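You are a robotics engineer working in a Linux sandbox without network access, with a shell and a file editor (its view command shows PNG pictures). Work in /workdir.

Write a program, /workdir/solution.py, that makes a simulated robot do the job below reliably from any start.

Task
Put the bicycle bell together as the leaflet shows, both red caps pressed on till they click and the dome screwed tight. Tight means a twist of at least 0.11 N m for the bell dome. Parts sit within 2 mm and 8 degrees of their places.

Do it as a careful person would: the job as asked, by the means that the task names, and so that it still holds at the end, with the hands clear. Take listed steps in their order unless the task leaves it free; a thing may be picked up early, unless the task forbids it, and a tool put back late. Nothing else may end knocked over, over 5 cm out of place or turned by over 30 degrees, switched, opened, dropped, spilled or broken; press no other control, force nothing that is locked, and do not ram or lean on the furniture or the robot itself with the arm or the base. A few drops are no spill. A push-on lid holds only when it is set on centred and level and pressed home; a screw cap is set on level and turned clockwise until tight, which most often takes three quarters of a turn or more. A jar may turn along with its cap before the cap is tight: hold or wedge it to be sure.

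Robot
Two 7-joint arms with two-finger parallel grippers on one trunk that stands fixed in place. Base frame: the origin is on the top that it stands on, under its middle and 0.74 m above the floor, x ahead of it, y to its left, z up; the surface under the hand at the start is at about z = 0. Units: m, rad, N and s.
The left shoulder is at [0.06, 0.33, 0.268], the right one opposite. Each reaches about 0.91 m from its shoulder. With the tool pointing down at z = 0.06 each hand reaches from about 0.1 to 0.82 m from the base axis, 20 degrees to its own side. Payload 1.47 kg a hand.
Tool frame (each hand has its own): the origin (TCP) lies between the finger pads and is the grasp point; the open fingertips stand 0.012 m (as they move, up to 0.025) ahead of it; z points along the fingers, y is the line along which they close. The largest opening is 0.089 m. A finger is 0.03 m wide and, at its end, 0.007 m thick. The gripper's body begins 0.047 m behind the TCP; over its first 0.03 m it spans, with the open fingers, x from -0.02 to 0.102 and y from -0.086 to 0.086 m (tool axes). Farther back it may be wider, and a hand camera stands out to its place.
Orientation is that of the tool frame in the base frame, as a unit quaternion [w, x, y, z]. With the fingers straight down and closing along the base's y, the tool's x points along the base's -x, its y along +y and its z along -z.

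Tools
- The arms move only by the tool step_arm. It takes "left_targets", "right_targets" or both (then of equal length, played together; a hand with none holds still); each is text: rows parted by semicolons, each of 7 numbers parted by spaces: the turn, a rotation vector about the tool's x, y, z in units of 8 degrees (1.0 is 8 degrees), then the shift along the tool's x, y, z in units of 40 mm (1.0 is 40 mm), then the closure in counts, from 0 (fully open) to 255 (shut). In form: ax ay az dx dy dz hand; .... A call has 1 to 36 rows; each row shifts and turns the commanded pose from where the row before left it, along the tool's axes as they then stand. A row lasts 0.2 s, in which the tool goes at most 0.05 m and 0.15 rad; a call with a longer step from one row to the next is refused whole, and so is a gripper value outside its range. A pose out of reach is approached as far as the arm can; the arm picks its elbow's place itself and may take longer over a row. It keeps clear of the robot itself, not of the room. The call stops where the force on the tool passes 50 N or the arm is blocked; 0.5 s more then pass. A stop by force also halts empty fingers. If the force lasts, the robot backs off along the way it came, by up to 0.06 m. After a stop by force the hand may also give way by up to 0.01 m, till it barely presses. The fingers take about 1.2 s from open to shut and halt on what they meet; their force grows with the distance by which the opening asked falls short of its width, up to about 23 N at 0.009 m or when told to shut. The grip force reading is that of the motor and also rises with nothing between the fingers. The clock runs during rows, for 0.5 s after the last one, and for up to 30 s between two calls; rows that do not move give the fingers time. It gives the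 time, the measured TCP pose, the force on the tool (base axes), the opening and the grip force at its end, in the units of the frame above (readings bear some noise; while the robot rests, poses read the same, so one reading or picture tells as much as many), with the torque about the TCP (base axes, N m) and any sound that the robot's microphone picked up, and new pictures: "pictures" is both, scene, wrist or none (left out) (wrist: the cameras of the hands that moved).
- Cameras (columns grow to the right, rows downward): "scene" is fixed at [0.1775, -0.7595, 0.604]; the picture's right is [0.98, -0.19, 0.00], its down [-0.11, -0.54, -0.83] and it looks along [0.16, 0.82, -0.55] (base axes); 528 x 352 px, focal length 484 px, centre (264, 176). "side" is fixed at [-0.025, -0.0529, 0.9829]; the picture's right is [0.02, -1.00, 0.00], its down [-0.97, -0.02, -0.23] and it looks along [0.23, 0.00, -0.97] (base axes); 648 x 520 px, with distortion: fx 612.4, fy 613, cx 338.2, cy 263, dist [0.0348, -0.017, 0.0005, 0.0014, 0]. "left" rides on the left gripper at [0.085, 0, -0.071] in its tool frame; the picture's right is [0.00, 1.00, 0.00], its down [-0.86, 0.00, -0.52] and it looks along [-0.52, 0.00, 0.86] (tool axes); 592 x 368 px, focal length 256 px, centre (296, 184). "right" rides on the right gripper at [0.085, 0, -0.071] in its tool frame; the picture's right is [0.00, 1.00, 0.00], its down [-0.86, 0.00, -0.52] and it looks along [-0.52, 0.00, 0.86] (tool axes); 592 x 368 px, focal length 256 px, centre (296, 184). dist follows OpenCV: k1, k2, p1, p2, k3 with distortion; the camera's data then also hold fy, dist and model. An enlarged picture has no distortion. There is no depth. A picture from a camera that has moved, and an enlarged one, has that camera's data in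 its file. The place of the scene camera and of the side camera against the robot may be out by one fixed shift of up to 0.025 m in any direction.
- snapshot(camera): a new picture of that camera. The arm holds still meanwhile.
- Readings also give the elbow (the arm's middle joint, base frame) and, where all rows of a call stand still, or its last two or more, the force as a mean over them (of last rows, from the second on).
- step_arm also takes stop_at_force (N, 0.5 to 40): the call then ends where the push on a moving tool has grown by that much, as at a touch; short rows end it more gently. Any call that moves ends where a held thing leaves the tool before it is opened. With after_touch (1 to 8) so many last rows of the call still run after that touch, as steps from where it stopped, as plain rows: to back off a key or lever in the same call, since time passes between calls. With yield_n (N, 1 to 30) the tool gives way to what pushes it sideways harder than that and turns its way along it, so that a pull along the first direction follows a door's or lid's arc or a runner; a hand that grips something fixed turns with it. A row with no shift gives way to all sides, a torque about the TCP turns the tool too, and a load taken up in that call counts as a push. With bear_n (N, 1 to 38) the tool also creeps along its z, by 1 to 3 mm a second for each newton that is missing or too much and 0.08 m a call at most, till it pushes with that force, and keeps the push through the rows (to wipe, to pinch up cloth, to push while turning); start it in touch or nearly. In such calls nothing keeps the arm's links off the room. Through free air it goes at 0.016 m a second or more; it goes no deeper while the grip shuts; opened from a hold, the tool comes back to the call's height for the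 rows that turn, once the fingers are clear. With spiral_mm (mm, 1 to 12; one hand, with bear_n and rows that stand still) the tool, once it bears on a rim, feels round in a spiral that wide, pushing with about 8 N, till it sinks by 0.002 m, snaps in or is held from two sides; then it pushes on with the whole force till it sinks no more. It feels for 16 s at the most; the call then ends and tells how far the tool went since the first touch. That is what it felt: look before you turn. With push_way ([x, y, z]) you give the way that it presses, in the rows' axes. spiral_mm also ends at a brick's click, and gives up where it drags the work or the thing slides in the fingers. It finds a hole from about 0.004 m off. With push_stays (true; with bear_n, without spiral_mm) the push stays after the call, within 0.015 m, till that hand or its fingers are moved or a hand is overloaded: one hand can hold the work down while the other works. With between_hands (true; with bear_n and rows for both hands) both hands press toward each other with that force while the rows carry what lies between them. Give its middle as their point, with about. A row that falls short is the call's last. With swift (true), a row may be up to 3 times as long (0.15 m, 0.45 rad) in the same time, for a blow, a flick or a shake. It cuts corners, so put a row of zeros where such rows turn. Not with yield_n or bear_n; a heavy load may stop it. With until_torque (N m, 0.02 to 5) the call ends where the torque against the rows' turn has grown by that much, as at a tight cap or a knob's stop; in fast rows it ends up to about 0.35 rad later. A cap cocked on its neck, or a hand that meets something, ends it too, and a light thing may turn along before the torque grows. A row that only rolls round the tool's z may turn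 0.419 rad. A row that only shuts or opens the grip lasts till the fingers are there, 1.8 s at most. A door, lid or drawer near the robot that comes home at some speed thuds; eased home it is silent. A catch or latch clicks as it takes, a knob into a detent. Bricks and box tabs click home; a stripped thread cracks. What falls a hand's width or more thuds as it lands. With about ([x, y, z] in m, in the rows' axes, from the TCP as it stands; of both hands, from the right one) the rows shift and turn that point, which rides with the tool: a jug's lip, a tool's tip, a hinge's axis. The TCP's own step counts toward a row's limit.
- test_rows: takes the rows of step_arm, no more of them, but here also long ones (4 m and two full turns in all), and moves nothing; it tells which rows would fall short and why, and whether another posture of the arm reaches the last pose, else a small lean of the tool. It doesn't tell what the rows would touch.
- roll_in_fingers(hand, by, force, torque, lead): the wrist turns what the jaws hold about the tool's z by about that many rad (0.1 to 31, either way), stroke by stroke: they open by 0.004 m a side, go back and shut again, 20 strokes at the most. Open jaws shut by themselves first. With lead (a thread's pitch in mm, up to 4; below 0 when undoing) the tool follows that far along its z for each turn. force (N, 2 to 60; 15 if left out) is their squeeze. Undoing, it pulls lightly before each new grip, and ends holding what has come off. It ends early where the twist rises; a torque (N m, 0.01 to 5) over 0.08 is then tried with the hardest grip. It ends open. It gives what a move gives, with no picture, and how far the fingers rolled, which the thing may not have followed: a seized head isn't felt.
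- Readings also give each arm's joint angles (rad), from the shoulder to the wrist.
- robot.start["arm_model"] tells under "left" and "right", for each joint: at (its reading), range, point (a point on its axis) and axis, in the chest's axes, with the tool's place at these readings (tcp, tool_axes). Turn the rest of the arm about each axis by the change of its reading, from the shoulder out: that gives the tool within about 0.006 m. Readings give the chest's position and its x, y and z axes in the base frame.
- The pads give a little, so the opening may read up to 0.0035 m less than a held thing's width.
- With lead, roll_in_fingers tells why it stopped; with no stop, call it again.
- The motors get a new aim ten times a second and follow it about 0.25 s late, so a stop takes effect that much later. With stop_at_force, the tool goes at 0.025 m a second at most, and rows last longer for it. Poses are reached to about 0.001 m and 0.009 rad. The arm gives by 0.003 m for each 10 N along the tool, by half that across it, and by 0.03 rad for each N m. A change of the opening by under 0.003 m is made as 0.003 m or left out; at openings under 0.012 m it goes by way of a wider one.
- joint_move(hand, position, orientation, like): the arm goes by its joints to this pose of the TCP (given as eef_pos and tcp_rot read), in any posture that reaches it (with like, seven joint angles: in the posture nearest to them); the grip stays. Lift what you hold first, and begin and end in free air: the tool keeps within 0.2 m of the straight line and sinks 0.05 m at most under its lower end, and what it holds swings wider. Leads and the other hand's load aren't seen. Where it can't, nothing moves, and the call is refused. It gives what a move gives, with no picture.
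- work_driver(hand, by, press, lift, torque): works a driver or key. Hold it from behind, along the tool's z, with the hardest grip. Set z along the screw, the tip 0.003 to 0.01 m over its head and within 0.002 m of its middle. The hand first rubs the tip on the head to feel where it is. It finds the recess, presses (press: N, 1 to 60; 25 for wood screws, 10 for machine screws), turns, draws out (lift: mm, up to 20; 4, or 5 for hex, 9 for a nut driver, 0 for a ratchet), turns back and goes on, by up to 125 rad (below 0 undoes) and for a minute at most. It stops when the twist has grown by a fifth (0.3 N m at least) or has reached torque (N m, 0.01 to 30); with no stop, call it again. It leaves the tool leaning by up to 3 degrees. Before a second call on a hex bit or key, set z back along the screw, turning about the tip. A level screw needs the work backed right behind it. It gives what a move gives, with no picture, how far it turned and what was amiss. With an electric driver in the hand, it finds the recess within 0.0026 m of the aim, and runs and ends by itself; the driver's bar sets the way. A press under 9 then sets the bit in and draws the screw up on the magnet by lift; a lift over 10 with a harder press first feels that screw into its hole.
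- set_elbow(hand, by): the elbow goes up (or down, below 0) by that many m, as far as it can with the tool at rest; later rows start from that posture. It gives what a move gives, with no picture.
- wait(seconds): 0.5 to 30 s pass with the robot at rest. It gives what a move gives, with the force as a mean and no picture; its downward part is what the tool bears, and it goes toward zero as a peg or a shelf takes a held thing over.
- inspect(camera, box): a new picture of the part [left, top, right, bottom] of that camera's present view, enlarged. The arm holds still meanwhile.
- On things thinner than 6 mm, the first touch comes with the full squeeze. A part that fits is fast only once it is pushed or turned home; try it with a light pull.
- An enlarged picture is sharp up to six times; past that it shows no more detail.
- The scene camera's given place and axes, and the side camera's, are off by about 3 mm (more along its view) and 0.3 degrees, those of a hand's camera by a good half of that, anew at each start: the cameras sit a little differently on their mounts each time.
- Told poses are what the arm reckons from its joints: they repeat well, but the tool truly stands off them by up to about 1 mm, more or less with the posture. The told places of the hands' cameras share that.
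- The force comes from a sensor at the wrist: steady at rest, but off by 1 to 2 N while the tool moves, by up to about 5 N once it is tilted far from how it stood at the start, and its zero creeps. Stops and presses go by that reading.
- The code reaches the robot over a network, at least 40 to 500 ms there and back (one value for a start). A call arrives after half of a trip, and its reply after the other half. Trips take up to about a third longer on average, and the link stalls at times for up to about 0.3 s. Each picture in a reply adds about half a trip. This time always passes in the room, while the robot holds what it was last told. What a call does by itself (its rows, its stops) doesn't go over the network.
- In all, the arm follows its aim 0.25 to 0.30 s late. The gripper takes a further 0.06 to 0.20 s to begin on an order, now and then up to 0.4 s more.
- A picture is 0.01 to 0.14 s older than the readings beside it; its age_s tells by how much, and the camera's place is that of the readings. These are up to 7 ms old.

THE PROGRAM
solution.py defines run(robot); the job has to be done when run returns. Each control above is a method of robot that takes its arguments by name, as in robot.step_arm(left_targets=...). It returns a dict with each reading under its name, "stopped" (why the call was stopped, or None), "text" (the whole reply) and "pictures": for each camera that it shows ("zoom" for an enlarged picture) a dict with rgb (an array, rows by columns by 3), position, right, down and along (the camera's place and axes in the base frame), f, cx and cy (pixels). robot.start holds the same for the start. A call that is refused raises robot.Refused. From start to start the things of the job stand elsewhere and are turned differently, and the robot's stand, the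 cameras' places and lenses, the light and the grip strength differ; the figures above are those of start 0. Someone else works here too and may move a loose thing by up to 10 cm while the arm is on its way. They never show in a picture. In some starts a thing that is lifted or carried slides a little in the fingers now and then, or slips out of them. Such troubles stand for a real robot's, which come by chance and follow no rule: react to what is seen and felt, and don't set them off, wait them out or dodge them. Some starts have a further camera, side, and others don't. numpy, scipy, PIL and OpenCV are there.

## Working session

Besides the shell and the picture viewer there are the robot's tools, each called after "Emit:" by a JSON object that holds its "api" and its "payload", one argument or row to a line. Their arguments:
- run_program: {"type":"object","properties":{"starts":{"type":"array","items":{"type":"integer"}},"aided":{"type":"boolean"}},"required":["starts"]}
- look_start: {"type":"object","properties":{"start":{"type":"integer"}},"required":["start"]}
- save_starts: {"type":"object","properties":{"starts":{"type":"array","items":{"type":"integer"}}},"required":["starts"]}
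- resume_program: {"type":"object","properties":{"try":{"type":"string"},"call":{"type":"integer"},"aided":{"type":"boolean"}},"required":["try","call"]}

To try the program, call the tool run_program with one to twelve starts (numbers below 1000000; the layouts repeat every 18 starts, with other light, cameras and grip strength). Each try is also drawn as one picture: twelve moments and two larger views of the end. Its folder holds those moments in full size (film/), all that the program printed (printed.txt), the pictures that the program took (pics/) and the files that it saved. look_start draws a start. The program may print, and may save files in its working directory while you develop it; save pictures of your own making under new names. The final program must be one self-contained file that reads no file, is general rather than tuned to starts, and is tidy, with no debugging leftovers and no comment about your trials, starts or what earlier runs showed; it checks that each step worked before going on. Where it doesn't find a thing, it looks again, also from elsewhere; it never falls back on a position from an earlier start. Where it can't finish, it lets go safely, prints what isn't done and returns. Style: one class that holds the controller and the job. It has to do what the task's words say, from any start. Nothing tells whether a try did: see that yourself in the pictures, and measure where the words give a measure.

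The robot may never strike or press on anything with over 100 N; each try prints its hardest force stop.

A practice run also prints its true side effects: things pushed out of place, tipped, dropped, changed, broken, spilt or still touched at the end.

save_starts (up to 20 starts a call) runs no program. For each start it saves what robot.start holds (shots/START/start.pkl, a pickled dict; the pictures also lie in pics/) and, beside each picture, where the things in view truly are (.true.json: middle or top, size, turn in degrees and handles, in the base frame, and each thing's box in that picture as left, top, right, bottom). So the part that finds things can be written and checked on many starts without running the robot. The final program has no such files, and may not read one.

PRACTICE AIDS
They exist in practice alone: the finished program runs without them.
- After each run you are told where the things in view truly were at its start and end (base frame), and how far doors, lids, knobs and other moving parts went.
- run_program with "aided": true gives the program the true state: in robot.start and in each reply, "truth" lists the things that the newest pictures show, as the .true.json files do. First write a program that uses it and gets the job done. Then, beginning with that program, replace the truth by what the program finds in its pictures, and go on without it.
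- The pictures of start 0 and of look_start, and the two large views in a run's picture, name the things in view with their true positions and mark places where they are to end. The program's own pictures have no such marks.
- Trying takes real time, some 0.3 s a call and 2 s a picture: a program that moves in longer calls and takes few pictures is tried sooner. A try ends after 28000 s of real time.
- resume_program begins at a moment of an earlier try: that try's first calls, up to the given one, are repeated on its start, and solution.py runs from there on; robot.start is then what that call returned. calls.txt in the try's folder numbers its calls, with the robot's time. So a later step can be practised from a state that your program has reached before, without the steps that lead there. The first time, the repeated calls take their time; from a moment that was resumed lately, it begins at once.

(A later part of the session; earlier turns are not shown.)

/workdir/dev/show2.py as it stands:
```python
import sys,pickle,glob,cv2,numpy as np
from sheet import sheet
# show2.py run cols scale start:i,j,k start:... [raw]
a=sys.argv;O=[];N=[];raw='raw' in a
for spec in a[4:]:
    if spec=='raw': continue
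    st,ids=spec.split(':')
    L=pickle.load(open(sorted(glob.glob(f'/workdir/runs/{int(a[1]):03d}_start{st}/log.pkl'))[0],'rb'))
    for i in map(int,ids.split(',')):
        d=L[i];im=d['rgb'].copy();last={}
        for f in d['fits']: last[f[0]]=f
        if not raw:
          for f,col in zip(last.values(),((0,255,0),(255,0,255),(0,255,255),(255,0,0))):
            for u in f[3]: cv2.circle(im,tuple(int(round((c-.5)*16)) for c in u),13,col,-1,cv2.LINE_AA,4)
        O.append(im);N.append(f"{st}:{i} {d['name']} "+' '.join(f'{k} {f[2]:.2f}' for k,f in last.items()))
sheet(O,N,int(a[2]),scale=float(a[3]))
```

```bash
cd /workdir; for s in 200 203 206 217 229; do echo "=== $s"; grep -n "HITCH\|left the tool\|heard\|sight\|== " runs/027_start$s/trace.txt | cut -c1-260 | head -60; done
```

```text
=== 200
13:   sight stand v[5] at [235.63 -58.65  72.35] yaw -0.1 tilt 0.1 q 0.87 d [ -3.87 -24.25   0.35   0.09   0.    -0.06]
14:   sight dome v[6] at [  64.31 -108.68   -5.09] yaw -0.0 tilt 1.3 q 0.93 d [-4.19 -6.79 -5.09 -1.27  0.23  0.  ]
15:   sight cap v[7] at [ 239.09 -183.86   26.24] yaw -0.0 tilt 0.1 q 0.96 d [ 1.09  2.04 -0.76  0.06 -0.   -0.  ]
16:   sight cap v[8] at [ 241.72 -235.84   26.17] yaw 0.0 tilt 0.0 q 0.98 d [ 0.72  1.05 -0.83  0.04  0.02 -0.  ]
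17:   sight ring v[9] at [ 285.3  -180.76   25.03] yaw -0.0 tilt 0.0 q 1.00 d [ 0.8   3.63  0.03 -0.03  0.03 -0.  ]
18:   sight ring v[10] at [ 287.9  -232.69   24.91] yaw -0.0 tilt 0.0 q 0.98 d [ 0.4   4.2  -0.09 -0.03  0.02 -0.  ]
19:   sight rotor v[11] at [124.28 111.71  35.6 ] yaw 171.5 tilt 0.3 q 0.87 d [  4.78  -2.4   -0.9   -0.39  -0.16 171.53]
20:   sight gear v[12] at [172.98 105.23  30.26] yaw 9.7 tilt 0.2 q 0.95 d [ 6.98  3.13  0.76 -0.06  0.18  9.69]
21:   sight lever v[13] at [-24.05 -63.44  28.75] yaw 122.0 tilt 0.0 q 0.27 d [ -5.55  -5.04   1.75   0.    -0.02 121.99]
22:   sight lever v[14] at [234.4   94.84  24.3 ] yaw -18.3 tilt 0.1 q 0.83 d [  6.9   -1.26  -2.7   -0.1   -0.04 -18.3 ]
23:== pick lever
35:   cross_sight lever v[17, 18] at [235.03  95.42  27.04] yaw -18.1 tilt 0.1 q 0.78 d [0.42 0.74 2.74 0.03 0.14 0.22]
41:HITCH the lever has slipped out of the fingers
47:   sight dome v[21] at [100.77 255.02   0.9 ] yaw -1.0 tilt 16.0 q 0.42 d [ 14.27 -15.89   0.9  -12.09  10.56   0.14]
48:   sight dome v[22] at [ 59.21 257.68   2.07] yaw 0.1 tilt 16.6 q 0.40 d [  5.71 -13.23   2.07  -3.15 -16.32  -0.39]
49:   sight dome v[23] at [ 208.65 -492.49    8.95] yaw -2.1 tilt 21.2 q 0.47 d [ -3.85   1.6    8.95  14.61 -15.37  -0.07]
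50:   sight cap v[24] at [ 241.59 -236.02   25.62] yaw -0.0 tilt 0.0 q 0.99 d [ 0.59  0.07 -1.38  0.01 -0.    0.  ]
51:   sight cap v[25] at [ 239.1  -183.82   25.97] yaw -0.0 tilt 0.0 q 0.99 d [-0.4  -0.23 -1.03  0.03 -0.02  0.  ]
52:   sight ring v[26] at [ 288.24 -233.42   25.45] yaw -0.0 tilt 0.1 q 0.94 d [ 0.74  1.17  0.45  0.02 -0.07  0.  ]
53:   sight ring v[27] at [ 285.42 -181.47   24.73] yaw 0.0 tilt 0.1 q 0.88 d [ 0.92  0.61 -0.27 -0.   -0.06  0.  ]
54:   sight rotor v[28] at [124.79 111.93  36.04] yaw 171.8 tilt 0.3 q 0.77 d [  6.79  -4.48  -0.46  -0.35   0.15 171.81]
55:   sight gear v[29] at [172.81 103.67  30.15] yaw 10.6 tilt 0.2 q 0.96 d [ 6.81 -6.75  0.65  0.21  0.13 10.6 ]
56:   sight lever v[30] at [200.11 121.1   25.89] yaw 121.6 tilt 0.0 q 0.52 d [ -1.89   4.69  -1.11   0.03   0.05 121.56]
57:   sight lever v[31] at [-18.47  56.89  26.45] yaw -121.4 tilt 0.0 q 0.29 d [   1.53   -7.02   -0.55   -0.01   -0.01 -121.41]
58:   sight lever v[32] at [ 230.29 -318.41   26.33] yaw -16.5 tilt 0.0 q 0.27 d [ -0.21   9.18  -0.67   0.02  -0.04 -16.45]
61:   sight dome v[34] at [-28.03 452.68   9.88] yaw 0.0 tilt 14.5 q 0.26 d [ -8.03   7.27   9.88  -0.47 -14.49  -0.05]
62:   sight dome v[35] at [-36.7   83.2   12.78] yaw 0.1 tilt 8.7 q 0.11 d [-19.7   24.78  12.78   8.63  -0.92   0.12]
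63:   sight dome v[36] at [ 206.03 -329.81    9.05] yaw 0.9 tilt 13.4 q 0.49 d [-7.97 15.27  9.05 -9.05 -9.84  0.07]
64:   sight lever v[37] at [ 236.28 -345.43   24.57] yaw -88.7 tilt 0.2 q 0.43 d [  8.78 -22.85  -2.43  -0.23  -0.06 -88.67]
65:   sight lever v[38] at [ 314.69 -361.46   20.89] yaw -176.0 tilt 0.1 q 0.38 d [  18.19   -8.87   -6.11   -0.05   -0.07 -176.03]
66:   sight lever v[39] at [202.22 124.74  25.37] yaw -27.2 tilt 0.0 q 0.36 d [  1.72   4.82  -1.63  -0.04  -0.03 -27.19]
69:   sight dome v[41] at [ -34.01 -419.22   11.29] yaw -1.5 tilt 16.5 q 0.32 d [-14.01  25.97  11.29   9.63 -13.41  -0.33]
70:   sight dome v[42] at [ 301.17 -443.21    1.54] yaw -0.9 tilt 13.7 q 0.50 d [ 10.67  19.98   1.54   9.3  -10.04  -0.07]
71:   sight dome v[43] at [ 220.92 -482.4     3.92] yaw -0.7 tilt 14.1 q 0.36 d [  8.42   1.79   3.92 -11.06   8.77   0.2 ]
72:   sight lever v[44] at [ 222.4  -321.78   30.57] yaw 26.1 tilt 0.0 q 0.30 d [-8.1   1.9   3.57 -0.02  0.03 26.14]
73:   sight lever v[45] at [ 222.63 -475.52   28.66] yaw 42.9 tilt 0.1 q 0.35 d [-3.37 -6.33  1.66 -0.05  0.06 42.95]
74:   sight lever v[46] at [200.48 123.28  26.25] yaw 123.0 tilt 0.2 q 0.41 d [ -0.02   5.96  -0.75   0.07   0.18 122.96]
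76:   sight dome v[48] at [ -33.99 -419.23   11.16] yaw -1.6 tilt 17.0 q 0.30 d [-13.99  25.76  11.16   9.87 -13.83  -0.35]
77:   sight dome v[49] at [ 300.58 -440.73    3.41] yaw -0.5 tilt 13.1 q 0.50 d [10.08 22.25  3.41 10.36 -7.98  0.21]
78:   sight dome v[50] at [ 225.36 -510.7     1.19] yaw -1.0 tilt 14.8 q 0.48 d [ 12.86 -26.71   1.19  10.52 -10.42   0.01]
79:   sight lever v[51] at [ 222.37 -321.86   30.59] yaw 26.3 tilt 0.0 q 0.32 d [-8.13  1.62  3.59 -0.02  0.03 26.33]
80:   sight lever v[52] at [ 229.08 -463.87   25.65] yaw -172.5 tilt 0.1 q 0.36 d [   3.08    5.12   -1.35   -0.11    0.04 -172.48]
81:   sight lever v[53] at [200.45 123.36  26.12] yaw 122.8 tilt 0.1 q 0.41 d [ -0.05   5.85  -0.88   0.05   0.15 122.78]
84:   sight dome v[55] at [  64.71 -108.36   -4.5 ] yaw -0.0 tilt 1.1 q 0.89 d [-3.79 -5.06 -4.5  -1.14  0.1   0.  ]
85:   sight lever v[56] at [-22.93 -65.84  27.87] yaw 125.7 tilt 0.1 q 0.33 d [ -2.93   2.96   0.87   0.09  -0.07 125.65]
86:   sight lever v[57] at [200.59 147.04  26.09] yaw 1.7 tilt 0.1 q 0.33 d [ 3.09 25.34 -0.91  0.07  0.03  1.69]
89:   sight lever v[59] at [ 211.75 -687.97   25.28] yaw 69.2 tilt 0.1 q 0.30 d [  2.25 -24.48  -1.72  -0.    -0.15  69.16]
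90:   sight lever v[60] at [-19.69  73.98  26.93] yaw -129.5 tilt 0.1 q 0.24 d [   0.31   -8.03   -0.07   -0.06   -0.02 -129.45]
91:   sight lever v[61] at [-7.27 -0.01 29.58] yaw 130.9 tilt 0.1 q 0.36 d [ -8.27 -10.03   2.58  -0.06   0.11 130.91]
94:   sight lever v[63] at [ 222.77 -326.81   27.75] yaw 27.3 tilt 0.0 q 0.30 d [-1.73 -8.43  0.75  0.02  0.02 27.29]
95:== pick lever
96:HITCH the lever is not to be seen
99:   sight dome v[65] at [110.59 267.34  -1.98] yaw 0.0 tilt 17.8 q 0.42 d [ 25.59  -3.17  -1.98  -1.29 -17.79  -0.16]
100:   sight dome v[66] at [ 54.79 248.56   4.54] yaw 1.0 tilt 14.8 q 0.36 d [  2.79 -21.94   4.54 -14.2   -4.1    0.5 ]
101:   sight dome v[67] at [  53.35 -120.35   15.11] yaw 2.5 tilt 26.0 q 0.12 d [-27.15 -21.85  15.11 -20.57 -15.89  -0.4 ]
102:   sight cap v[68] at [ 241.73 -236.06   25.54] yaw -0.0 tilt 0.0 q 0.98 d [ 0.73  0.43 -1.46  0.01 -0.01 -0.  ]
103:   sight cap v[69] at [ 239.25 -183.87   26.03] yaw -0.0 tilt 0.0 q 0.92 d [-0.25  0.13 -0.97  0.03 -0.04  0.  ]
104:   sight ring v[70] at [ 285.75 -181.55   25.45] yaw 0.0 tilt 0.0 q 0.86 d [-0.25  0.95  0.45 -0.   -0.03 -0.  ]
105:   sight ring v[71] at [ 288.4  -233.48   25.39] yaw -0.0 tilt 0.1 q 0.93 d [ 0.9   0.02  0.39  0.03 -0.08  0.  ]
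106:   sight rotor v[72] at [125.14 111.57  36.24] yaw 171.8 tilt 0.2 q 0.78 d [  7.14  -5.93  -0.26  -0.32   0.14 171.78]
=== 203
13:   sight stand v[5] at [236.93 -60.63  71.55] yaw -0.0 tilt 0.1 q 0.87 d [ -1.07 -25.17  -0.45  -0.06   0.01  -0.03]
14:   sight dome v[6] at [352.22  12.    -0.28] yaw 0.0 tilt 1.2 q 0.92 d [ 0.22 -2.05 -0.28 -1.23 -0.01 -0.  ]
15:   sight cap v[7] at [ 179.8  -183.05   25.24] yaw -0.0 tilt 0.1 q 0.95 d [ 1.8   2.4  -1.76  0.06 -0.03  0.  ]
16:   sight cap v[8] at [ 178.18 -234.83   25.6 ] yaw -0.0 tilt 0.0 q 0.97 d [ 0.18  1.62 -1.4   0.01 -0.01  0.  ]
17:   sight ring v[9] at [ 226.57 -183.25   24.73] yaw -0.0 tilt 0.1 q 0.99 d [ 2.07  3.71 -0.27 -0.12  0.05 -0.  ]
18:   sight ring v[10] at [138.46 114.71  24.39] yaw 0.0 tilt 0.0 q 0.40 d [ 0.96  0.16 -0.61  0.01  0.02 -0.  ]
19:   sight ring v[11] at [132.54  99.85  24.38] yaw -0.0 tilt 0.1 q 0.42 d [ 1.04 15.31 -0.62 -0.05  0.02 -0.  ]
20:   sight ring v[12] at [ 224.71 -235.37   24.65] yaw -0.0 tilt 0.2 q 0.94 d [ 1.71  2.58 -0.35 -0.17  0.04  0.  ]
21:   sight rotor v[13] at [139.73 101.92  35.12] yaw 168.7 tilt 0.3 q 0.85 d [  3.73  -0.62  -1.38  -0.34  -0.24 168.67]
22:   sight gear v[14] at [188.09  93.2   30.27] yaw 6.6 tilt 0.2 q 0.93 d [ 5.59  2.66  0.77 -0.07  0.16  6.64]
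23:   sight lever v[15] at [-21.52 -65.35  27.53] yaw 124.2 tilt 0.1 q 0.31 d [ -1.52   3.1    0.53   0.03  -0.07 124.24]
24:   sight lever v[16] at [248.75  79.48  24.32] yaw -21.0 tilt 0.1 q 0.83 d [  6.25  -2.07  -2.68  -0.07  -0.09 -20.99]
25:== pick lever
37:   cross_sight lever v[19, 20] at [248.22  80.95  26.37] yaw -21.3 tilt 0.1 q 0.62 d [-1.02  1.18  2.05  0.08  0.   -0.34]
44:== place lever [  -0.26   18.24   25.68 -127.21 -127.16   -0.64]
50:   cross_sight stand v[22, 23] at [235.55 -60.16  70.92] yaw -0.1 tilt 0.1 q 0.87 d [-1.38  0.47 -0.63 -0.02 -0.01 -0.06]
57:   sight lever v[26] at [215.16 -61.77  78.94] yaw -12.8 tilt 1.8 q 0.82 d [-0.35  0.1   0.7   0.5   1.77 -2.68]
59:== pick gear
66:   cross_sight gear v[27, 28] at [185.63  93.78  27.99] yaw 6.5 tilt 0.1 q 0.76 d [-2.37  0.86 -2.29 -0.01 -0.11 -0.11]
74:HITCH the gear has slipped out of the fingers
80:   sight dome v[31] at [351.44  12.82  -2.35] yaw -0.0 tilt 1.8 q 0.65 d [-0.56  2.77 -2.35  1.81 -0.13 -0.  ]
81:   sight cap v[32] at [ 307.92 -460.71   25.43] yaw 0.0 tilt 0.0 q 0.30 d [ 5.42 10.75 -1.57  0.03  0.03 -0.  ]
82:   sight cap v[33] at [ 297.68 -452.54   28.29] yaw -0.0 tilt 0.0 q 0.27 d [ -1.82 -12.59   1.29  -0.01   0.03   0.  ]
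83:   sight cap v[34] at [ 278.32 -452.42   26.73] yaw 0.0 tilt 0.1 q 0.33 d [ 2.82 10.04 -0.27 -0.    0.06  0.  ]
84:   sight ring v[35] at [ 223.85 -235.12   23.75] yaw -0.0 tilt 0.1 q 0.98 d [ 0.85  0.83 -1.25  0.01 -0.08 -0.  ]
85:   sight ring v[36] at [131.99 107.73  26.3 ] yaw 0.0 tilt 0.1 q 0.34 d [ -5.51 -14.81   1.3   -0.11  -0.1   -0.  ]
86:   sight ring v[37] at [ 239.32 -405.47   23.82] yaw 0.0 tilt 0.0 q 0.36 d [ 2.82 14.98 -1.18 -0.01 -0.04  0.  ]
87:   sight ring v[38] at [131.37 111.23  23.89] yaw 0.0 tilt 0.2 q 0.42 d [ 1.37 18.68 -1.11 -0.07 -0.18  0.  ]
88:   sight rotor v[39] at [139.59 101.51  35.15] yaw 168.7 tilt 0.2 q 0.66 d [  6.59  -4.54  -1.35  -0.25   0.09 168.71]
89:   sight gear v[40] at [187.44  90.44  30.1 ] yaw 8.4 tilt 0.2 q 0.98 d [ 4.94 -6.6   0.6   0.16  0.08  8.43]
92:   sight cap v[42] at [ 177.62 -234.44   24.98] yaw -0.0 tilt 0.0 q 0.95 d [ 1.12  0.51 -2.02  0.04 -0.03  0.  ]
93:   sight cap v[43] at [ 179.56 -182.19   25.06] yaw -0.0 tilt 0.1 q 0.95 d [ 1.56  1.77 -1.94  0.06 -0.04  0.  ]
94:   sight ring v[44] at [ 226.17 -183.07   24.26] yaw -0.0 tilt 0.0 q 1.00 d [ 0.17  0.89 -0.74  0.02 -0.01 -0.  ]
95:== pick gear
100:   cross_sight gear v[45, 46] at [185.79  93.05  28.13] yaw 8.4 tilt 0.1 q 0.80 d [-1.25  2.82 -1.98 -0.09 -0.09 -0.06]
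108:   sight gear v[47] at [186.72  92.31  49.18] yaw 62.9 tilt 1.3 q 0.88 d [ 0.22 -0.1   1.44 -0.38  1.24  0.53]
110:== place gear [  -6.71   -0.03   19.63  144.47 -105.78    1.13]
118:   cross_sight stand v[48, 49] at [234.93 -60.24  71.05] yaw 0.2 tilt 0.0 q 0.72 d [-0.56 -0.29 -0.19  0.01 -0.03  0.23]
127:   sight gear v[52] at [235.28 -75.11  81.32] yaw 10.5 tilt 0.1 q 0.84 d [ 0.29 -0.8   0.68  0.    0.06 10.34]
129:== pick rotor
137:   cross_sight rotor v[53, 54] at [138.6  102.52  35.49] yaw 168.7 tilt 0.2 q 0.85 d [ 1.18 -0.8   0.34  0.04  0.03 -0.02]
144:== place rotor [  -0.25    0.05   16.57 -126.79 -127.38   -0.94]
145:148 move r [170.  33. 190.] 79 err [-0.2 -0.2 -0.7] F [-0.1 -0.4 -0.1] Tz 0.00 w 7.7   heard: thud
146:HITCH the rotor has slipped out of the fingers
150:   sight dome v[57] at [351.58  12.94  -2.3 ] yaw -0.0 tilt 2.0 q 0.59 d [-0.42  3.69 -2.3   2.02 -0.07 -0.  ]
151:   sight dome v[58] at [114.13 260.89   0.25] yaw 0.0 tilt 18.4 q 0.40 d [ 20.13  -9.36   0.25  -1.03 -18.38  -0.12]
152:   sight dome v[59] at [ 59.69 243.6    6.2 ] yaw 1.5 tilt 13.6 q 0.34 d [  0.19 -26.64   6.2  -11.92  -6.51   0.79]
153:   sight cap v[60] at [ 298.39 -451.52   28.22] yaw -0.0 tilt 0.1 q 0.23 d [ -1.11 -12.26   1.22  -0.04   0.04   0.  ]
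154:   sight cap v[61] at [ 278.95 -452.13   27.31] yaw 0.0 tilt 0.1 q 0.34 d [ 1.95 14.12  0.31 -0.05 -0.08 -0.  ]
155:   sight cap v[62] at [ 307.57 -462.68   25.25] yaw 0.0 tilt 0.0 q 0.35 d [ 8.07 11.08 -1.75 -0.01 -0.03 -0.  ]
156:   sight ring v[63] at [ 224.17 -235.15   23.95] yaw -0.0 tilt 0.1 q 0.98 d [ 1.17  0.1  -1.05  0.01 -0.06 -0.  ]
157:   sight ring v[64] at [ 199.09 -424.62   30.98] yaw 0.0 tilt 0.0 q 0.23 d [-16.41  14.63   5.98  -0.03  -0.02   0.  ]
158:   sight ring v[65] at [ 223.24 -391.18   19.22] yaw -0.0 tilt 0.0 q 0.32 d [15.24  6.07 -5.78  0.01  0.   -0.  ]
159:   sight ring v[66] at [ 239.99 -406.19   24.02] yaw 0.0 tilt 0.0 q 0.30 d [ 3.49 18.07 -0.98 -0.   -0.02  0.  ]
160:   sight rotor v[67] at [ 217.43 -398.88   41.47] yaw 81.6 tilt 0.0 q 0.29 d [-13.07   1.37   4.97   0.01   0.01  81.58]
163:   sight dome v[69] at [351.77  12.58  -0.33] yaw -0.0 tilt 0.7 q 0.87 d [-0.23 -0.46 -0.33 -0.52  0.4  -0.  ]
164:   sight cap v[70] at [ 179.4  -182.03   25.1 ] yaw -0.0 tilt 0.1 q 0.96 d [ 1.4   1.42 -1.9   0.02 -0.07 -0.  ]
165:   sight cap v[71] at [ 177.73 -233.83   25.5 ] yaw -0.0 tilt 0.1 q 0.96 d [-0.27  0.62 -1.5   0.02 -0.06 -0.  ]
166:   sight ring v[72] at [189.99 -37.53  24.53] yaw 0.0 tilt 0.0 q 0.28 d [ 1.49 -7.07 -0.47 -0.03 -0.   -0.  ]
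167:   sight ring v[73] at [ 226.   -182.99   24.18] yaw 0.0 tilt 0.0 q 0.99 d [-0.    0.46 -0.82  0.02  0.    0.  ]
=== 206
13:   sight stand v[5] at [236.41 -60.15  71.7 ] yaw -0.2 tilt 0.1 q 0.85 d [ -1.59 -28.04  -0.3    0.01  -0.12  -0.2 ]
14:   sight dome v[6] at [ 64.61 -91.06  -5.56] yaw 0.0 tilt 1.1 q 0.93 d [-3.89 -3.45 -5.56 -1.06 -0.1   0.  ]
15:   sight cap v[7] at [ 213.92 -179.71   25.96] yaw -0.0 tilt 0.0 q 0.96 d [ 1.42  2.4  -1.04  0.03 -0.03  0.  ]
16:   sight cap v[8] at [ 234.28 -227.6    26.14] yaw -0.0 tilt 0.1 q 0.97 d [ 0.78  2.52 -0.86  0.05 -0.04  0.  ]
17:   sight ring v[9] at [ 256.52 -161.09   24.79] yaw 0.0 tilt 0.0 q 1.00 d [ 0.52  3.03 -0.21 -0.04 -0.02 -0.  ]
18:   sight ring v[10] at [164.83 107.99  26.44] yaw -0.0 tilt 0.1 q 0.45 d [ -2.67 -15.9    1.44  -0.03   0.05   0.  ]
19:   sight ring v[11] at [163.45 107.49  24.45] yaw 0.0 tilt 0.1 q 0.49 d [ 3.45 13.61 -0.55 -0.02  0.06  0.  ]
20:   sight ring v[12] at [ 276.88 -208.85   25.02] yaw 0.0 tilt 0.1 q 0.99 d [-0.12  3.26  0.02 -0.06 -0.02 -0.  ]
21:   sight rotor v[13] at [169.37 110.39  35.4 ] yaw 164.4 tilt 0.3 q 0.89 d [  3.37   0.01  -1.1   -0.41  -0.15 164.38]
22:   sight gear v[14] at [216.44  98.11  30.08] yaw 2.5 tilt 0.2 q 0.98 d [ 5.44  2.73  0.58 -0.06  0.14  2.49]
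23:   sight lever v[15] at [-22.41 -64.51  27.57] yaw 124.0 tilt 0.0 q 0.28 d [ -2.41   2.11   0.57   0.02  -0.   124.04]
24:   sight lever v[16] at [276.08  79.35  23.05] yaw -25.6 tilt 0.1 q 0.88 d [  6.58  -2.53  -3.95  -0.1    0.05 -25.61]
25:== pick lever
37:   cross_sight lever v[19, 20] at [275.86  81.05  26.1 ] yaw -25.0 tilt 0.2 q 0.84 d [-0.93  1.43  3.06 -0.04 -0.12  0.65]
44:== place lever [   0.21   18.15   25.61 -126.2  -127.83   -0.55]
50:   sight lever v[24] at [217.36 -63.02 105.73] yaw -9.7 tilt 0.4 q 0.85 d [ 0.19 -0.74 -3.75 -0.12  0.14  0.71]
51:   cross_sight stand v[22, 23] at [235.58 -60.14  70.44] yaw -0.2 tilt 0.1 q 0.88 d [-0.83  0.01 -1.26  0.01  0.04  0.04]
< truncated lines 141-173 >
...-0.07]
124:   sight lever v[66] at [ 222.61 -323.62   30.51] yaw 25.6 tilt 0.0 q 0.31 d [-7.89  2.6   3.51 -0.01  0.01 25.61]
125:   sight lever v[67] at [ 228.75 -466.51   25.48] yaw -167.6 tilt 0.0 q 0.34 d [   2.75    3.71   -1.52    0.01    0.07 -167.64]
126:   sight lever v[68] at [ 239.34 -416.37   22.68] yaw -80.3 tilt 0.2 q 0.39 d [ 10.34 -18.15  -4.32   0.2    0.18 -80.27]
129:   sight dome v[70] at [ 64.45 -91.22  -5.77] yaw -0.0 tilt 1.0 q 0.91 d [-5.55 -6.6  -5.77 -1.    0.02  0.  ]
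130:   sight lever v[71] at [-20.69 -65.91  27.2 ] yaw 125.5 tilt 0.1 q 0.32 d [ -0.69   3.7    0.2    0.05  -0.07 125.51]
131:   sight lever v[72] at [221.35  52.45  27.05] yaw 98.0 tilt 0.1 q 0.45 d [-0.15  8.07  0.05  0.06  0.01 98.03]
132:   sight lever v[73] at [ 262.52 -107.34   21.52] yaw -105.0 tilt 0.1 q 0.28 d [  17.02   13.28   -5.48    0.05    0.05 -105.05]
135:   sight lever v[75] at [ 214.09 -688.07   26.04] yaw 60.9 tilt 0.1 q 0.29 d [  4.59 -22.74  -0.96   0.03   0.05  60.88]
136:   sight lever v[76] at [13.04 27.69 24.16] yaw -122.8 tilt 0.0 q 0.34 d [   7.54   22.51   -2.84    0.05    0.01 -122.82]
137:   sight lever v[77] at [-18.71  90.1   26.45] yaw 136.6 tilt 0.0 q 0.23 d [  1.29   9.92  -0.55   0.02   0.01 136.63]
=== 217
13:   sight dome v[5] at [127.85 -27.46  -4.75] yaw -0.0 tilt 0.7 q 0.92 d [-3.65 -3.41 -4.75 -0.48  0.45 -0.  ]
14:   sight cap v[6] at [ 173.29 -173.26   24.64] yaw -0.0 tilt 0.1 q 0.95 d [ 1.29  0.79 -2.36  0.09 -0.01 -0.  ]
15:   sight cap v[7] at [ 165.32 -224.6    24.54] yaw -0.0 tilt 0.1 q 0.96 d [ 0.82  1.95 -2.46  0.11 -0.01  0.  ]
16:   sight ring v[8] at [ 219.24 -179.47   23.43] yaw 0.0 tilt 0.1 q 0.99 d [ 0.74  3.57 -1.57  0.06  0.04  0.  ]
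17:   sight ring v[9] at [ 211.4  -230.4    23.66] yaw -0.0 tilt 0.1 q 0.98 d [ 1.9   3.65 -1.34 -0.05  0.03  0.  ]
18:   sight rotor v[10] at [166.88 109.91  36.47] yaw 17.8 tilt 0.3 q 0.83 d [ 3.88  4.96 -0.03  0.13 -0.24 17.84]
19:   sight gear v[11] at [213.07 124.73  30.52] yaw -0.2 tilt 0.2 q 0.95 d [ 5.07  1.77  1.02 -0.06  0.17 -0.17]
20:   sight lever v[12] at [-22.89 -62.88  29.11] yaw 124.1 tilt 0.0 q 0.30 d [ -5.89  -2.84   2.11   0.05   0.   124.1 ]
21:   sight lever v[13] at [ 230.25 -160.27   28.76] yaw -91.9 tilt 0.1 q 0.37 d [ -6.25 -25.22   1.76   0.11   0.06 -91.92]
22:   sight lever v[14] at [272.56 143.74  25.7 ] yaw 7.8 tilt 0.1 q 0.83 d [ 7.56  2.78 -1.3   0.03 -0.11  7.82]
25:   sight stand v[16] at [235.53 -58.99  72.96] yaw 0.1 tilt 0.2 q 0.76 d [-14.47  -3.74   0.96   0.14   0.16   0.14]
26:== pick lever
38:   cross_sight lever v[19, 20] at [273.14 142.56  26.24] yaw 8.2 tilt 0.2 q 0.84 d [ 0.41 -1.24  0.54 -0.05 -0.05  0.35]
45:== place lever [  0.02  18.31  25.85 127.52 126.39   0.17]
46:HITCH the lever has slipped out of the fingers
50:   sight dome v[23] at [128.13 -24.82  -3.28] yaw 0.0 tilt 1.0 q 0.74 d [-1.87  3.92 -3.28  1.05  0.06 -0.  ]
51:   sight cap v[24] at [ 296.99 -448.36   28.1 ] yaw -0.0 tilt 0.1 q 0.28 d [ -1.01 -10.11   1.1   -0.05   0.05   0.  ]
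52:   sight cap v[25] at [ 277.6  -449.17   27.11] yaw 0.0 tilt 0.1 q 0.32 d [ 2.1  11.57  0.11 -0.06 -0.12  0.  ]
53:   sight cap v[26] at [ 306.29 -459.     25.69] yaw 0.0 tilt 0.0 q 0.35 d [ 6.79 10.75 -1.31 -0.01 -0.02  0.  ]
54:   sight ring v[27] at [ 211.   -231.25   24.33] yaw -0.0 tilt 0.1 q 0.98 d [ 0.   -0.01 -0.67  0.02 -0.08 -0.  ]
55:   sight ring v[28] at [159.09 118.16  26.  ] yaw -0.0 tilt 0.2 q 0.46 d [-5.41 17.91  1.    0.07 -0.16  0.  ]
56:   sight ring v[29] at [157.46 120.05  23.4 ] yaw -0.0 tilt 0.2 q 0.51 d [  3.46 -11.71  -1.6    0.04  -0.18   0.  ]
57:   sight ring v[30] at [ 233.61 -427.2    19.36] yaw -0.0 tilt 0.0 q 0.33 d [15.11  8.04 -5.64 -0.03  0.01  0.  ]
58:   sight rotor v[31] at [164.85 110.27  35.06] yaw 18.1 tilt 0.2 q 0.78 d [ 4.85 -6.48 -1.44  0.07 -0.22 18.11]
59:   sight gear v[32] at [212.29 122.32  30.85] yaw -0.2 tilt 0.3 q 0.95 d [ 4.29 -7.93  1.35  0.24  0.14 -0.2 ]
60:   sight lever v[33] at [-43.44  79.79  34.96] yaw -163.1 tilt 0.0 q 0.24 d [ -23.44   17.04    7.96    0.01    0.06 -163.07]
61:   sight lever v[34] at [ 226.52 -327.59   28.91] yaw 9.6 tilt 0.1 q 0.28 d [-3.98 -1.85  1.91  0.08  0.04  9.55]
62:   sight lever v[35] at [ 298.29 -431.4    26.65] yaw 162.9 tilt 0.0 q 0.34 d [  1.79  12.84  -0.35   0.03  -0.01 162.88]
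65:   sight cap v[37] at [ 173.13 -173.31   24.5 ] yaw -0.0 tilt 0.1 q 0.95 d [ 1.13  0.74 -2.5   0.07 -0.03 -0.  ]
66:   sight cap v[38] at [ 165.22 -224.64   24.55] yaw -0.0 tilt 0.1 q 0.97 d [ 0.72  0.41 -2.45  0.07 -0.03  0.  ]
67:   sight ring v[39] at [ 219.27 -179.66   23.6 ] yaw -0.0 tilt 0.1 q 1.00 d [ 0.77  0.39 -1.4   0.07 -0.05  0.  ]
68:   sight lever v[40] at [ 236.76 -343.15   23.75] yaw -88.5 tilt 0.1 q 0.42 d [  9.26 -22.1   -3.25  -0.15  -0.   -88.53]
69:   sight lever v[41] at [ 315.26 -354.22   22.05] yaw -175.3 tilt 0.1 q 0.37 d [  15.76   -4.67   -4.95   -0.09   -0.05 -175.34]
70:   sight lever v[42] at [ 228.26 -403.19   25.88] yaw -28.4 tilt 0.1 q 0.29 d [  2.26 -20.64  -1.12   0.05  -0.01 -28.37]
73:   sight lever v[44] at [ 233.58 -311.37   25.41] yaw -36.2 tilt 0.0 q 0.30 d [  4.58  11.57  -1.59   0.03   0.01 -36.16]
74:   sight lever v[45] at [ 229.6  -480.83   25.85] yaw 169.7 tilt 0.0 q 0.32 d [  2.1  -15.38  -1.15  -0.04  -0.01 169.72]
75:   sight lever v[46] at [ 315.35 -442.77   20.96] yaw 176.7 tilt 0.1 q 0.28 d [ 17.35 -11.82  -6.04  -0.13   0.02 176.69]
77:   sight lever v[48] at [ 233.37 -310.5    25.98] yaw -36.3 tilt 0.0 q 0.31 d [  4.37  12.24  -1.02  -0.02  -0.04 -36.29]
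78:   sight lever v[49] at [ 223.53 -473.31   28.33] yaw 43.4 tilt 0.1 q 0.33 d [-3.97 -8.07  1.33 -0.04 -0.05 43.4 ]
79:   sight lever v[50] at [ 316.45 -429.19   20.37] yaw -179.8 tilt 0.0 q 0.29 d [  19.95   13.56   -6.63    0.05   -0.01 -179.83]
82:   sight lever v[52] at [-22.48 -65.65  27.95] yaw 125.6 tilt 0.1 q 0.32 d [ -3.98  -4.4    0.95   0.08  -0.05 125.59]
83:   sight lever v[53] at [ 230.24 -160.13   29.11] yaw -91.4 tilt 0.1 q 0.33 d [ -7.76 -23.88   2.11   0.11   0.1  -91.38]
84:   sight lever v[54] at [224.6   44.52  27.69] yaw -105.2 tilt 0.1 q 0.35 d [  -1.4    -5.23    0.69   -0.08    0.08 -105.24]
87:   sight lever v[56] at [ 189.74 -664.85   33.9 ] yaw -99.2 tilt 0.1 q 0.33 d [-19.76  -3.6    6.9   -0.13  -0.09 -99.16]
88:   sight lever v[57] at [-21.75  92.34  27.51] yaw 133.9 tilt 0.0 q 0.29 d [ -1.75  12.59   0.51   0.     0.01 133.87]
89:   sight lever v[58] at [11.44 27.39 23.38] yaw -64.3 tilt 0.1 q 0.33 d [ 10.44  18.14  -3.62   0.06  -0.01 -64.27]
92:   sight lever v[60] at [ 230.9  -305.81   25.25] yaw 162.0 tilt 0.0 q 0.30 d [  4.9   11.33  -1.75   0.    -0.02 161.97]
93:   sight lever v[61] at [ 285.92 -272.41   25.81] yaw -126.0 tilt 0.0 q 0.24 d [   2.92    2.73   -1.19   -0.      0.01 -126.02]
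94:   sight lever v[62] at [ 187.3  -153.62   34.  ] yaw -90.3 tilt 0.1 q 0.25 d [-19.2  -16.47   7.    -0.09  -0.08 -90.29]
95:== pick lever
96:HITCH the lever is not to be seen
99:   sight dome v[64] at [128.07 -24.61  -3.07] yaw 0.0 tilt 1.0 q 0.74 d [-3.43  2.74 -3.07  0.94  0.25 -0.  ]
100:   sight cap v[65] at [ 296.71 -449.57   28.  ] yaw 0.0 tilt 0.1 q 0.29 d [ -2.79 -11.22   1.     0.05   0.02   0.  ]
101:   sight cap v[66] at [ 297.84 -449.1    29.31] yaw 0.0 tilt 0.0 q 0.29 d [-6.16 16.25  2.31  0.01 -0.    0.  ]
102:   sight cap v[67] at [ 276.56 -451.6    26.95] yaw 0.0 tilt 0.0 q 0.31 d [ 1.06  9.24 -0.05 -0.01 -0.02  0.  ]
103:   sight ring v[68] at [ 211.07 -231.17   24.24] yaw -0.0 tilt 0.1 q 0.98 d [ 0.07  0.18 -0.76  0.02 -0.06  0.  ]
104:   sight ring v[69] at [159.53 118.06  26.5 ] yaw -0.0 tilt 0.2 q 0.45 d [-4.97 16.41  1.5   0.07 -0.15  0.  ]
105:   sight ring v[70] at [157.19 120.77  22.9 ] yaw -0.0 tilt 0.2 q 0.51 d [  3.19 -10.88  -2.1    0.07  -0.19   0.  ]
106:   sight ring v[71] at [ 233.86 -427.22   19.49] yaw -0.0 tilt 0.0 q 0.37 d [15.36  9.63 -5.51 -0.04  0.03  0.  ]
107:   sight rotor v[72] at [164.97 110.59  35.08] yaw 18.2 tilt 0.2 q 0.75 d [ 4.97 -6.07 -1.42  0.12 -0.18 18.15]
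=== 229
14:   sight stand v[5] at [253.71 -62.16  66.43] yaw -169.7 tilt 0.1 q 0.34 d [  14.21  -23.94   -5.57    0.08   -0.04 -169.67]
15:   sight stand v[6] at [235.86 488.22  72.64] yaw 0.1 tilt 0.1 q 0.87 d [-11.14  25.43   0.64  -0.07   0.1    0.09]
16:   sight dome v[7] at [128.63 456.32  -3.26] yaw 0.0 tilt 1.2 q 0.68 d [-2.87  5.53 -3.26  0.59  0.99 -0.  ]
17:   sight cap v[8] at [223.72 354.01  25.29] yaw -0.0 tilt 0.0 q 0.88 d [ 0.72 -0.78 -1.71  0.   -0.01 -0.  ]
18:   sight cap v[9] at [229.22 302.31  24.87] yaw -0.0 tilt 0.0 q 0.93 d [ 0.22  0.02 -2.13  0.   -0.01 -0.  ]
19:   sight ring v[10] at [275.62 307.02  24.2 ] yaw -0.0 tilt 0.1 q 0.97 d [ 0.12 -1.27 -0.8  -0.06 -0.   -0.  ]
20:   sight ring v[11] at [269.89 358.72  24.12] yaw 0.0 tilt 0.1 q 0.95 d [ 0.39 -0.57 -0.88 -0.05 -0.    0.  ]
21:   sight rotor v[12] at [188.38 623.03  35.84] yaw 19.1 tilt 0.2 q 0.78 d [ 1.38 -1.76 -0.66  0.   -0.17 19.11]
22:   sight gear v[13] at [234.73 635.87  30.51] yaw 18.8 tilt 0.3 q 0.97 d [  4.23 -12.92   1.01   0.26   0.09  18.78]
23:   sight lever v[14] at [ 142.9  -172.47   33.04] yaw 64.3 tilt 0.1 q 0.35 d [-17.1    5.24   6.04  -0.09   0.01  64.33]
24:   sight lever v[15] at [ 196.11 -117.49   32.98] yaw -117.9 tilt 0.1 q 0.35 d [ -17.89  -23.77    5.98    0.07    0.03 -117.86]
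25:   sight lever v[16] at [ 230.89 -158.34   34.93] yaw -109.7 tilt 0.1 q 0.40 d [ -23.61    5.88    7.93    0.02    0.09 -109.74]
28:   sight lever v[18] at [ -21.48 -103.16   28.38] yaw 139.5 tilt 0.0 q 0.29 d [ -4.48 -22.33   1.38   0.01   0.05 139.52]
29:   sight lever v[19] at [228.91 235.4   27.13] yaw 16.0 tilt 0.0 q 0.30 d [-0.09 13.22  0.13 -0.   -0.   16.01]
30:   sight lever v[20] at [293.77 659.64  26.09] yaw 8.6 tilt 0.1 q 0.80 d [-1.23  5.47 -0.91 -0.09 -0.09  8.62]
31:== pick lever
37:   cross_sight lever v[21, 22] at [293.93 660.19  25.75] yaw 8.6 tilt 0.2 q 0.75 d [ 0.24  0.52 -0.34 -0.06  0.14  0.01]
43:HITCH the lever has slipped out of the fingers
48:   sight dome v[25] at [128.14 455.91  -4.38] yaw -0.0 tilt 0.8 q 0.81 d [-3.36  3.22 -4.38  0.58 -0.53 -0.  ]
49:   sight cap v[26] at [228.92 301.69  25.11] yaw -0.0 tilt 0.0 q 0.89 d [-0.08  0.5  -1.89 -0.    0.01  0.  ]
50:   sight cap v[27] at [305.22  86.95  25.16] yaw 0.0 tilt 0.0 q 0.34 d [ 8.72 10.77 -1.84 -0.01 -0.03 -0.  ]
51:   sight cap v[28] at [296.32  96.14  27.97] yaw -0.0 tilt 0.1 q 0.25 d [ -1.68 -11.54   0.97  -0.04   0.03   0.  ]
52:   sight cap v[29] at [276.7   97.63  27.57] yaw 0.0 tilt 0.1 q 0.33 d [ 1.2  13.95  0.57 -0.05 -0.11  0.  ]
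53:   sight ring v[30] at [269.69 358.69  24.48] yaw 0.0 tilt 0.1 q 0.94 d [ 0.19  0.51 -0.52 -0.04 -0.04  0.  ]
54:   sight ring v[31] at [275.36 306.99  24.49] yaw -0.0 tilt 0.1 q 0.92 d [-0.14 -0.19 -0.51  0.   -0.06  0.  ]
55:   sight rotor v[32] at [187.39 624.16  35.06] yaw 18.9 tilt 0.2 q 0.74 d [ 3.39 -5.53 -1.44  0.   -0.22 18.95]
56:   sight gear v[33] at [234.56 636.94  31.26] yaw 0.8 tilt 0.3 q 0.93 d [ 4.06 -7.74  1.76  0.2   0.16  0.75]
57:   sight lever v[34] at [ -21.7  -103.37   28.35] yaw 139.4 tilt 0.1 q 0.29 d [ -4.7  -22.06   1.35  -0.01   0.08 139.43]
58:   sight lever v[35] at [352.63 646.16  25.99] yaw -120.9 tilt 0.1 q 0.54 d [  -2.37   -9.02   -1.01    0.06    0.03 -120.86]
59:   sight lever v[36] at [228.89 235.36  27.37] yaw 15.8 tilt 0.0 q 0.29 d [-0.11 13.68  0.37 -0.02  0.   15.83]
62:   sight cap v[38] at [223.53 352.79  25.33] yaw 0.0 tilt 0.0 q 0.96 d [ 0.53  0.41 -1.67  0.01  0.02  0.  ]
63:   sight lever v[39] at [235.47 203.75  24.44] yaw -90.0 tilt 0.2 q 0.30 d [  9.47 -22.63  -2.56  -0.22  -0.03 -89.97]
64:   sight lever v[40] at [239.93 137.81  20.71] yaw -81.0 tilt 0.1 q 0.33 d [ 16.93 -22.57  -6.29  -0.07  -0.06 -80.96]
65:   sight lever v[41] at [314.44 188.33  21.45] yaw -176.1 tilt 0.1 q 0.36 d [  16.44   -8.05   -5.55   -0.08   -0.06 -176.15]
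68:   sight lever v[43] at [230.64 235.72  25.38] yaw -27.9 tilt 0.0 q 0.26 d [  4.64  10.95  -1.62  -0.03   0.01 -27.94]
69:   sight lever v[44] at [228.5   85.11  25.65] yaw -18.2 tilt 0.0 q 0.29 d [  2.5    4.33  -1.35   0.     0.03 -18.18]
70:   sight lever v[45] at [315.19 115.56  20.69] yaw -179.3 tilt 0.2 q 0.27 d [  18.69    0.28   -6.31   -0.32   -0.03 -179.28]
73:   sight lever v[47] at [ 156.49 -197.81   27.93] yaw 150.0 tilt 0.1 q 0.36 d [ -2.01 -12.19   0.93   0.07  -0.04 149.99]
74:   sight lever v[48] at [194.34 -91.15  33.9 ] yaw -114.8 tilt 0.1 q 0.38 d [ -19.66    5.97    6.9     0.12    0.07 -114.77]
75:   sight lever v[49] at [ 229.37 -162.78   34.98] yaw -110.0 tilt 0.1 q 0.40 d [ -23.63    0.34    7.98   -0.07    0.01 -109.99]
77:   sight lever v[51] at [ 159.8  -192.38   26.79] yaw 151.2 tilt 0.1 q 0.36 d [  1.3   -7.06  -0.21  -0.05   0.06 151.22]
78:   sight lever v[52] at [194.22 -91.23  33.74] yaw -114.4 tilt 0.2 q 0.42 d [ -19.78    5.59    6.74    0.19    0.12 -114.45]
79:   sight lever v[53] at [ 233.45 -137.81   34.55] yaw -81.1 tilt 0.3 q 0.35 d [-21.05  25.01   7.55  -0.23  -0.2  -81.13]
82:   sight lever v[55] at [ 187.29 -118.84   34.65] yaw -99.6 tilt 0.1 q 0.31 d [-22.21  -5.12   7.65  -0.05  -0.1  -99.61]
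83:   sight lever v[56] at [ -21.59 -106.76   27.5 ] yaw -129.2 tilt 0.0 q 0.32 d [  -1.59  -18.54    0.5     0.01   -0.03 -129.18]
84:   sight lever v[57] at [353.93 642.92  26.24] yaw -120.1 tilt 0.1 q 0.55 d [  -2.57   -9.86   -0.76    0.07   -0.02 -120.1 ]
87:   sight lever v[59] at [221.91 224.21  28.25] yaw 17.0 tilt 0.0 q 0.29 d [-2.59 -4.87  1.25  0.03  0.03 17.  ]
88:   sight lever v[60] at [266.1  294.34  32.58] yaw -128.0 tilt 0.0 q 0.16 d [ -16.9    23.26    5.58    0.02   -0.02 -127.96]
89:   sight lever v[61] at [234.88 246.12  34.7 ] yaw 147.0 tilt 0.0 q 0.23 d [-22.62 -24.96   7.7    0.01  -0.04 146.99]
90:== pick lever
91:HITCH the lever is not to be seen
94:   sight dome v[63] at [128.09 456.06  -4.48] yaw -0.0 tilt 0.7 q 0.79 d [-1.91  2.78 -4.48  0.62 -0.34  0.  ]
95:   sight cap v[64] at [229.05 301.96  25.22] yaw -0.0 tilt 0.0 q 0.89 d [ 0.05  0.18 -1.78  0.01 -0.   -0.  ]
96:   sight cap v[65] at [305.16  87.29  24.98] yaw 0.0 tilt 0.0 q 0.34 d [ 8.66 10.52 -2.02 -0.   -0.03 -0.  ]
97:   sight cap v[66] at [296.29  96.63  27.86] yaw -0.0 tilt 0.0 q 0.25 d [ -1.71 -13.15   0.86  -0.02   0.02   0.  ]
98:   sight cap v[67] at [276.48  98.1   27.48] yaw -0.0 tilt 0.0 q 0.30 d [ 0.98 13.82  0.48 -0.01  0.05  0.  ]
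99:   sight ring v[68] at [269.59 358.93  24.2 ] yaw 0.0 tilt 0.1 q 0.95 d [ 0.09  0.15 -0.8  -0.03 -0.06 -0.  ]
100:   sight ring v[69] at [275.3  307.23  24.29] yaw -0.0 tilt 0.1 q 0.97 d [-0.2  -0.55 -0.71  0.01 -0.06 -0.  ]
101:   sight rotor v[70] at [187.42 624.23  34.97] yaw 19.0 tilt 0.2 q 0.73 d [ 3.42 -4.55 -1.53 -0.02 -0.19 19.01]
102:   sight gear v[71] at [234.41 637.33  30.75] yaw 0.7 tilt 0.2 q 0.93 d [ 5.41 -6.45  1.25  0.18  0.17  0.74]
```

```bash
cd /workdir; for s in 203 206; do grep "sight \(lever\|rotor\)" runs/027_start$s/trace.txt | awk '{gsub(/\[/," ");gsub(/\]/," "); print $2,$4,$6,$7,$8,$14}' | awk '($3>170&&$3<240&&$4>-60&&$4<70)' | head -14 | tr '\n' ';'; echo; done; cd dev; python3 show2.py 27 3 1 200:30,57,39 217:54 229:35,57 raw
```

```text
rotor 74 204.9 -21.35 30.85 0.35;rotor 80 217.86 -32.52 29.58 0.14;rotor 84 202.11 -19.8 32.54 0.35;rotor 103 205.06 -21.39 30.72 0.31;rotor 109 219.12 -32.54 29.69 0.12;rotor 113 202.22 -18.62 33.36 0.39;rotor 129 205.18 -21.29 31.09 0.36;rotor 135 219.33 -21.75 28.87 0.28;rotor 139 201.51 -18.61 33.21 0.37;rotor 155 204.82 -21.41 30.83 0.40;rotor 161 218.75 -24.12 29.19 0.27;rotor 165 201.31 -19.79 32.71 0.36;rotor 181 204.79 -21.43 30.17 0.31;rotor 187 200.95 -16.62 35.31 0.40;
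lever 72 221.35 52.45 27.05 0.45;lever 80 219.22 46.56 26.38 0.37;lever 123 221.21 52.42 27.03 0.45;lever 130 219.59 46.71 26.14 0.42;lever 172 221.13 52.12 26.52 0.40;lever 179 220.15 44.82 26.8 0.41;lever 221 220.91 51.91 26.75 0.43;lever 229 220.04 46.72 26.76 0.43;lever 271 221.4 52.56 25.97 0.42;lever 279 220.52 47.06 26.57 0.42;
```

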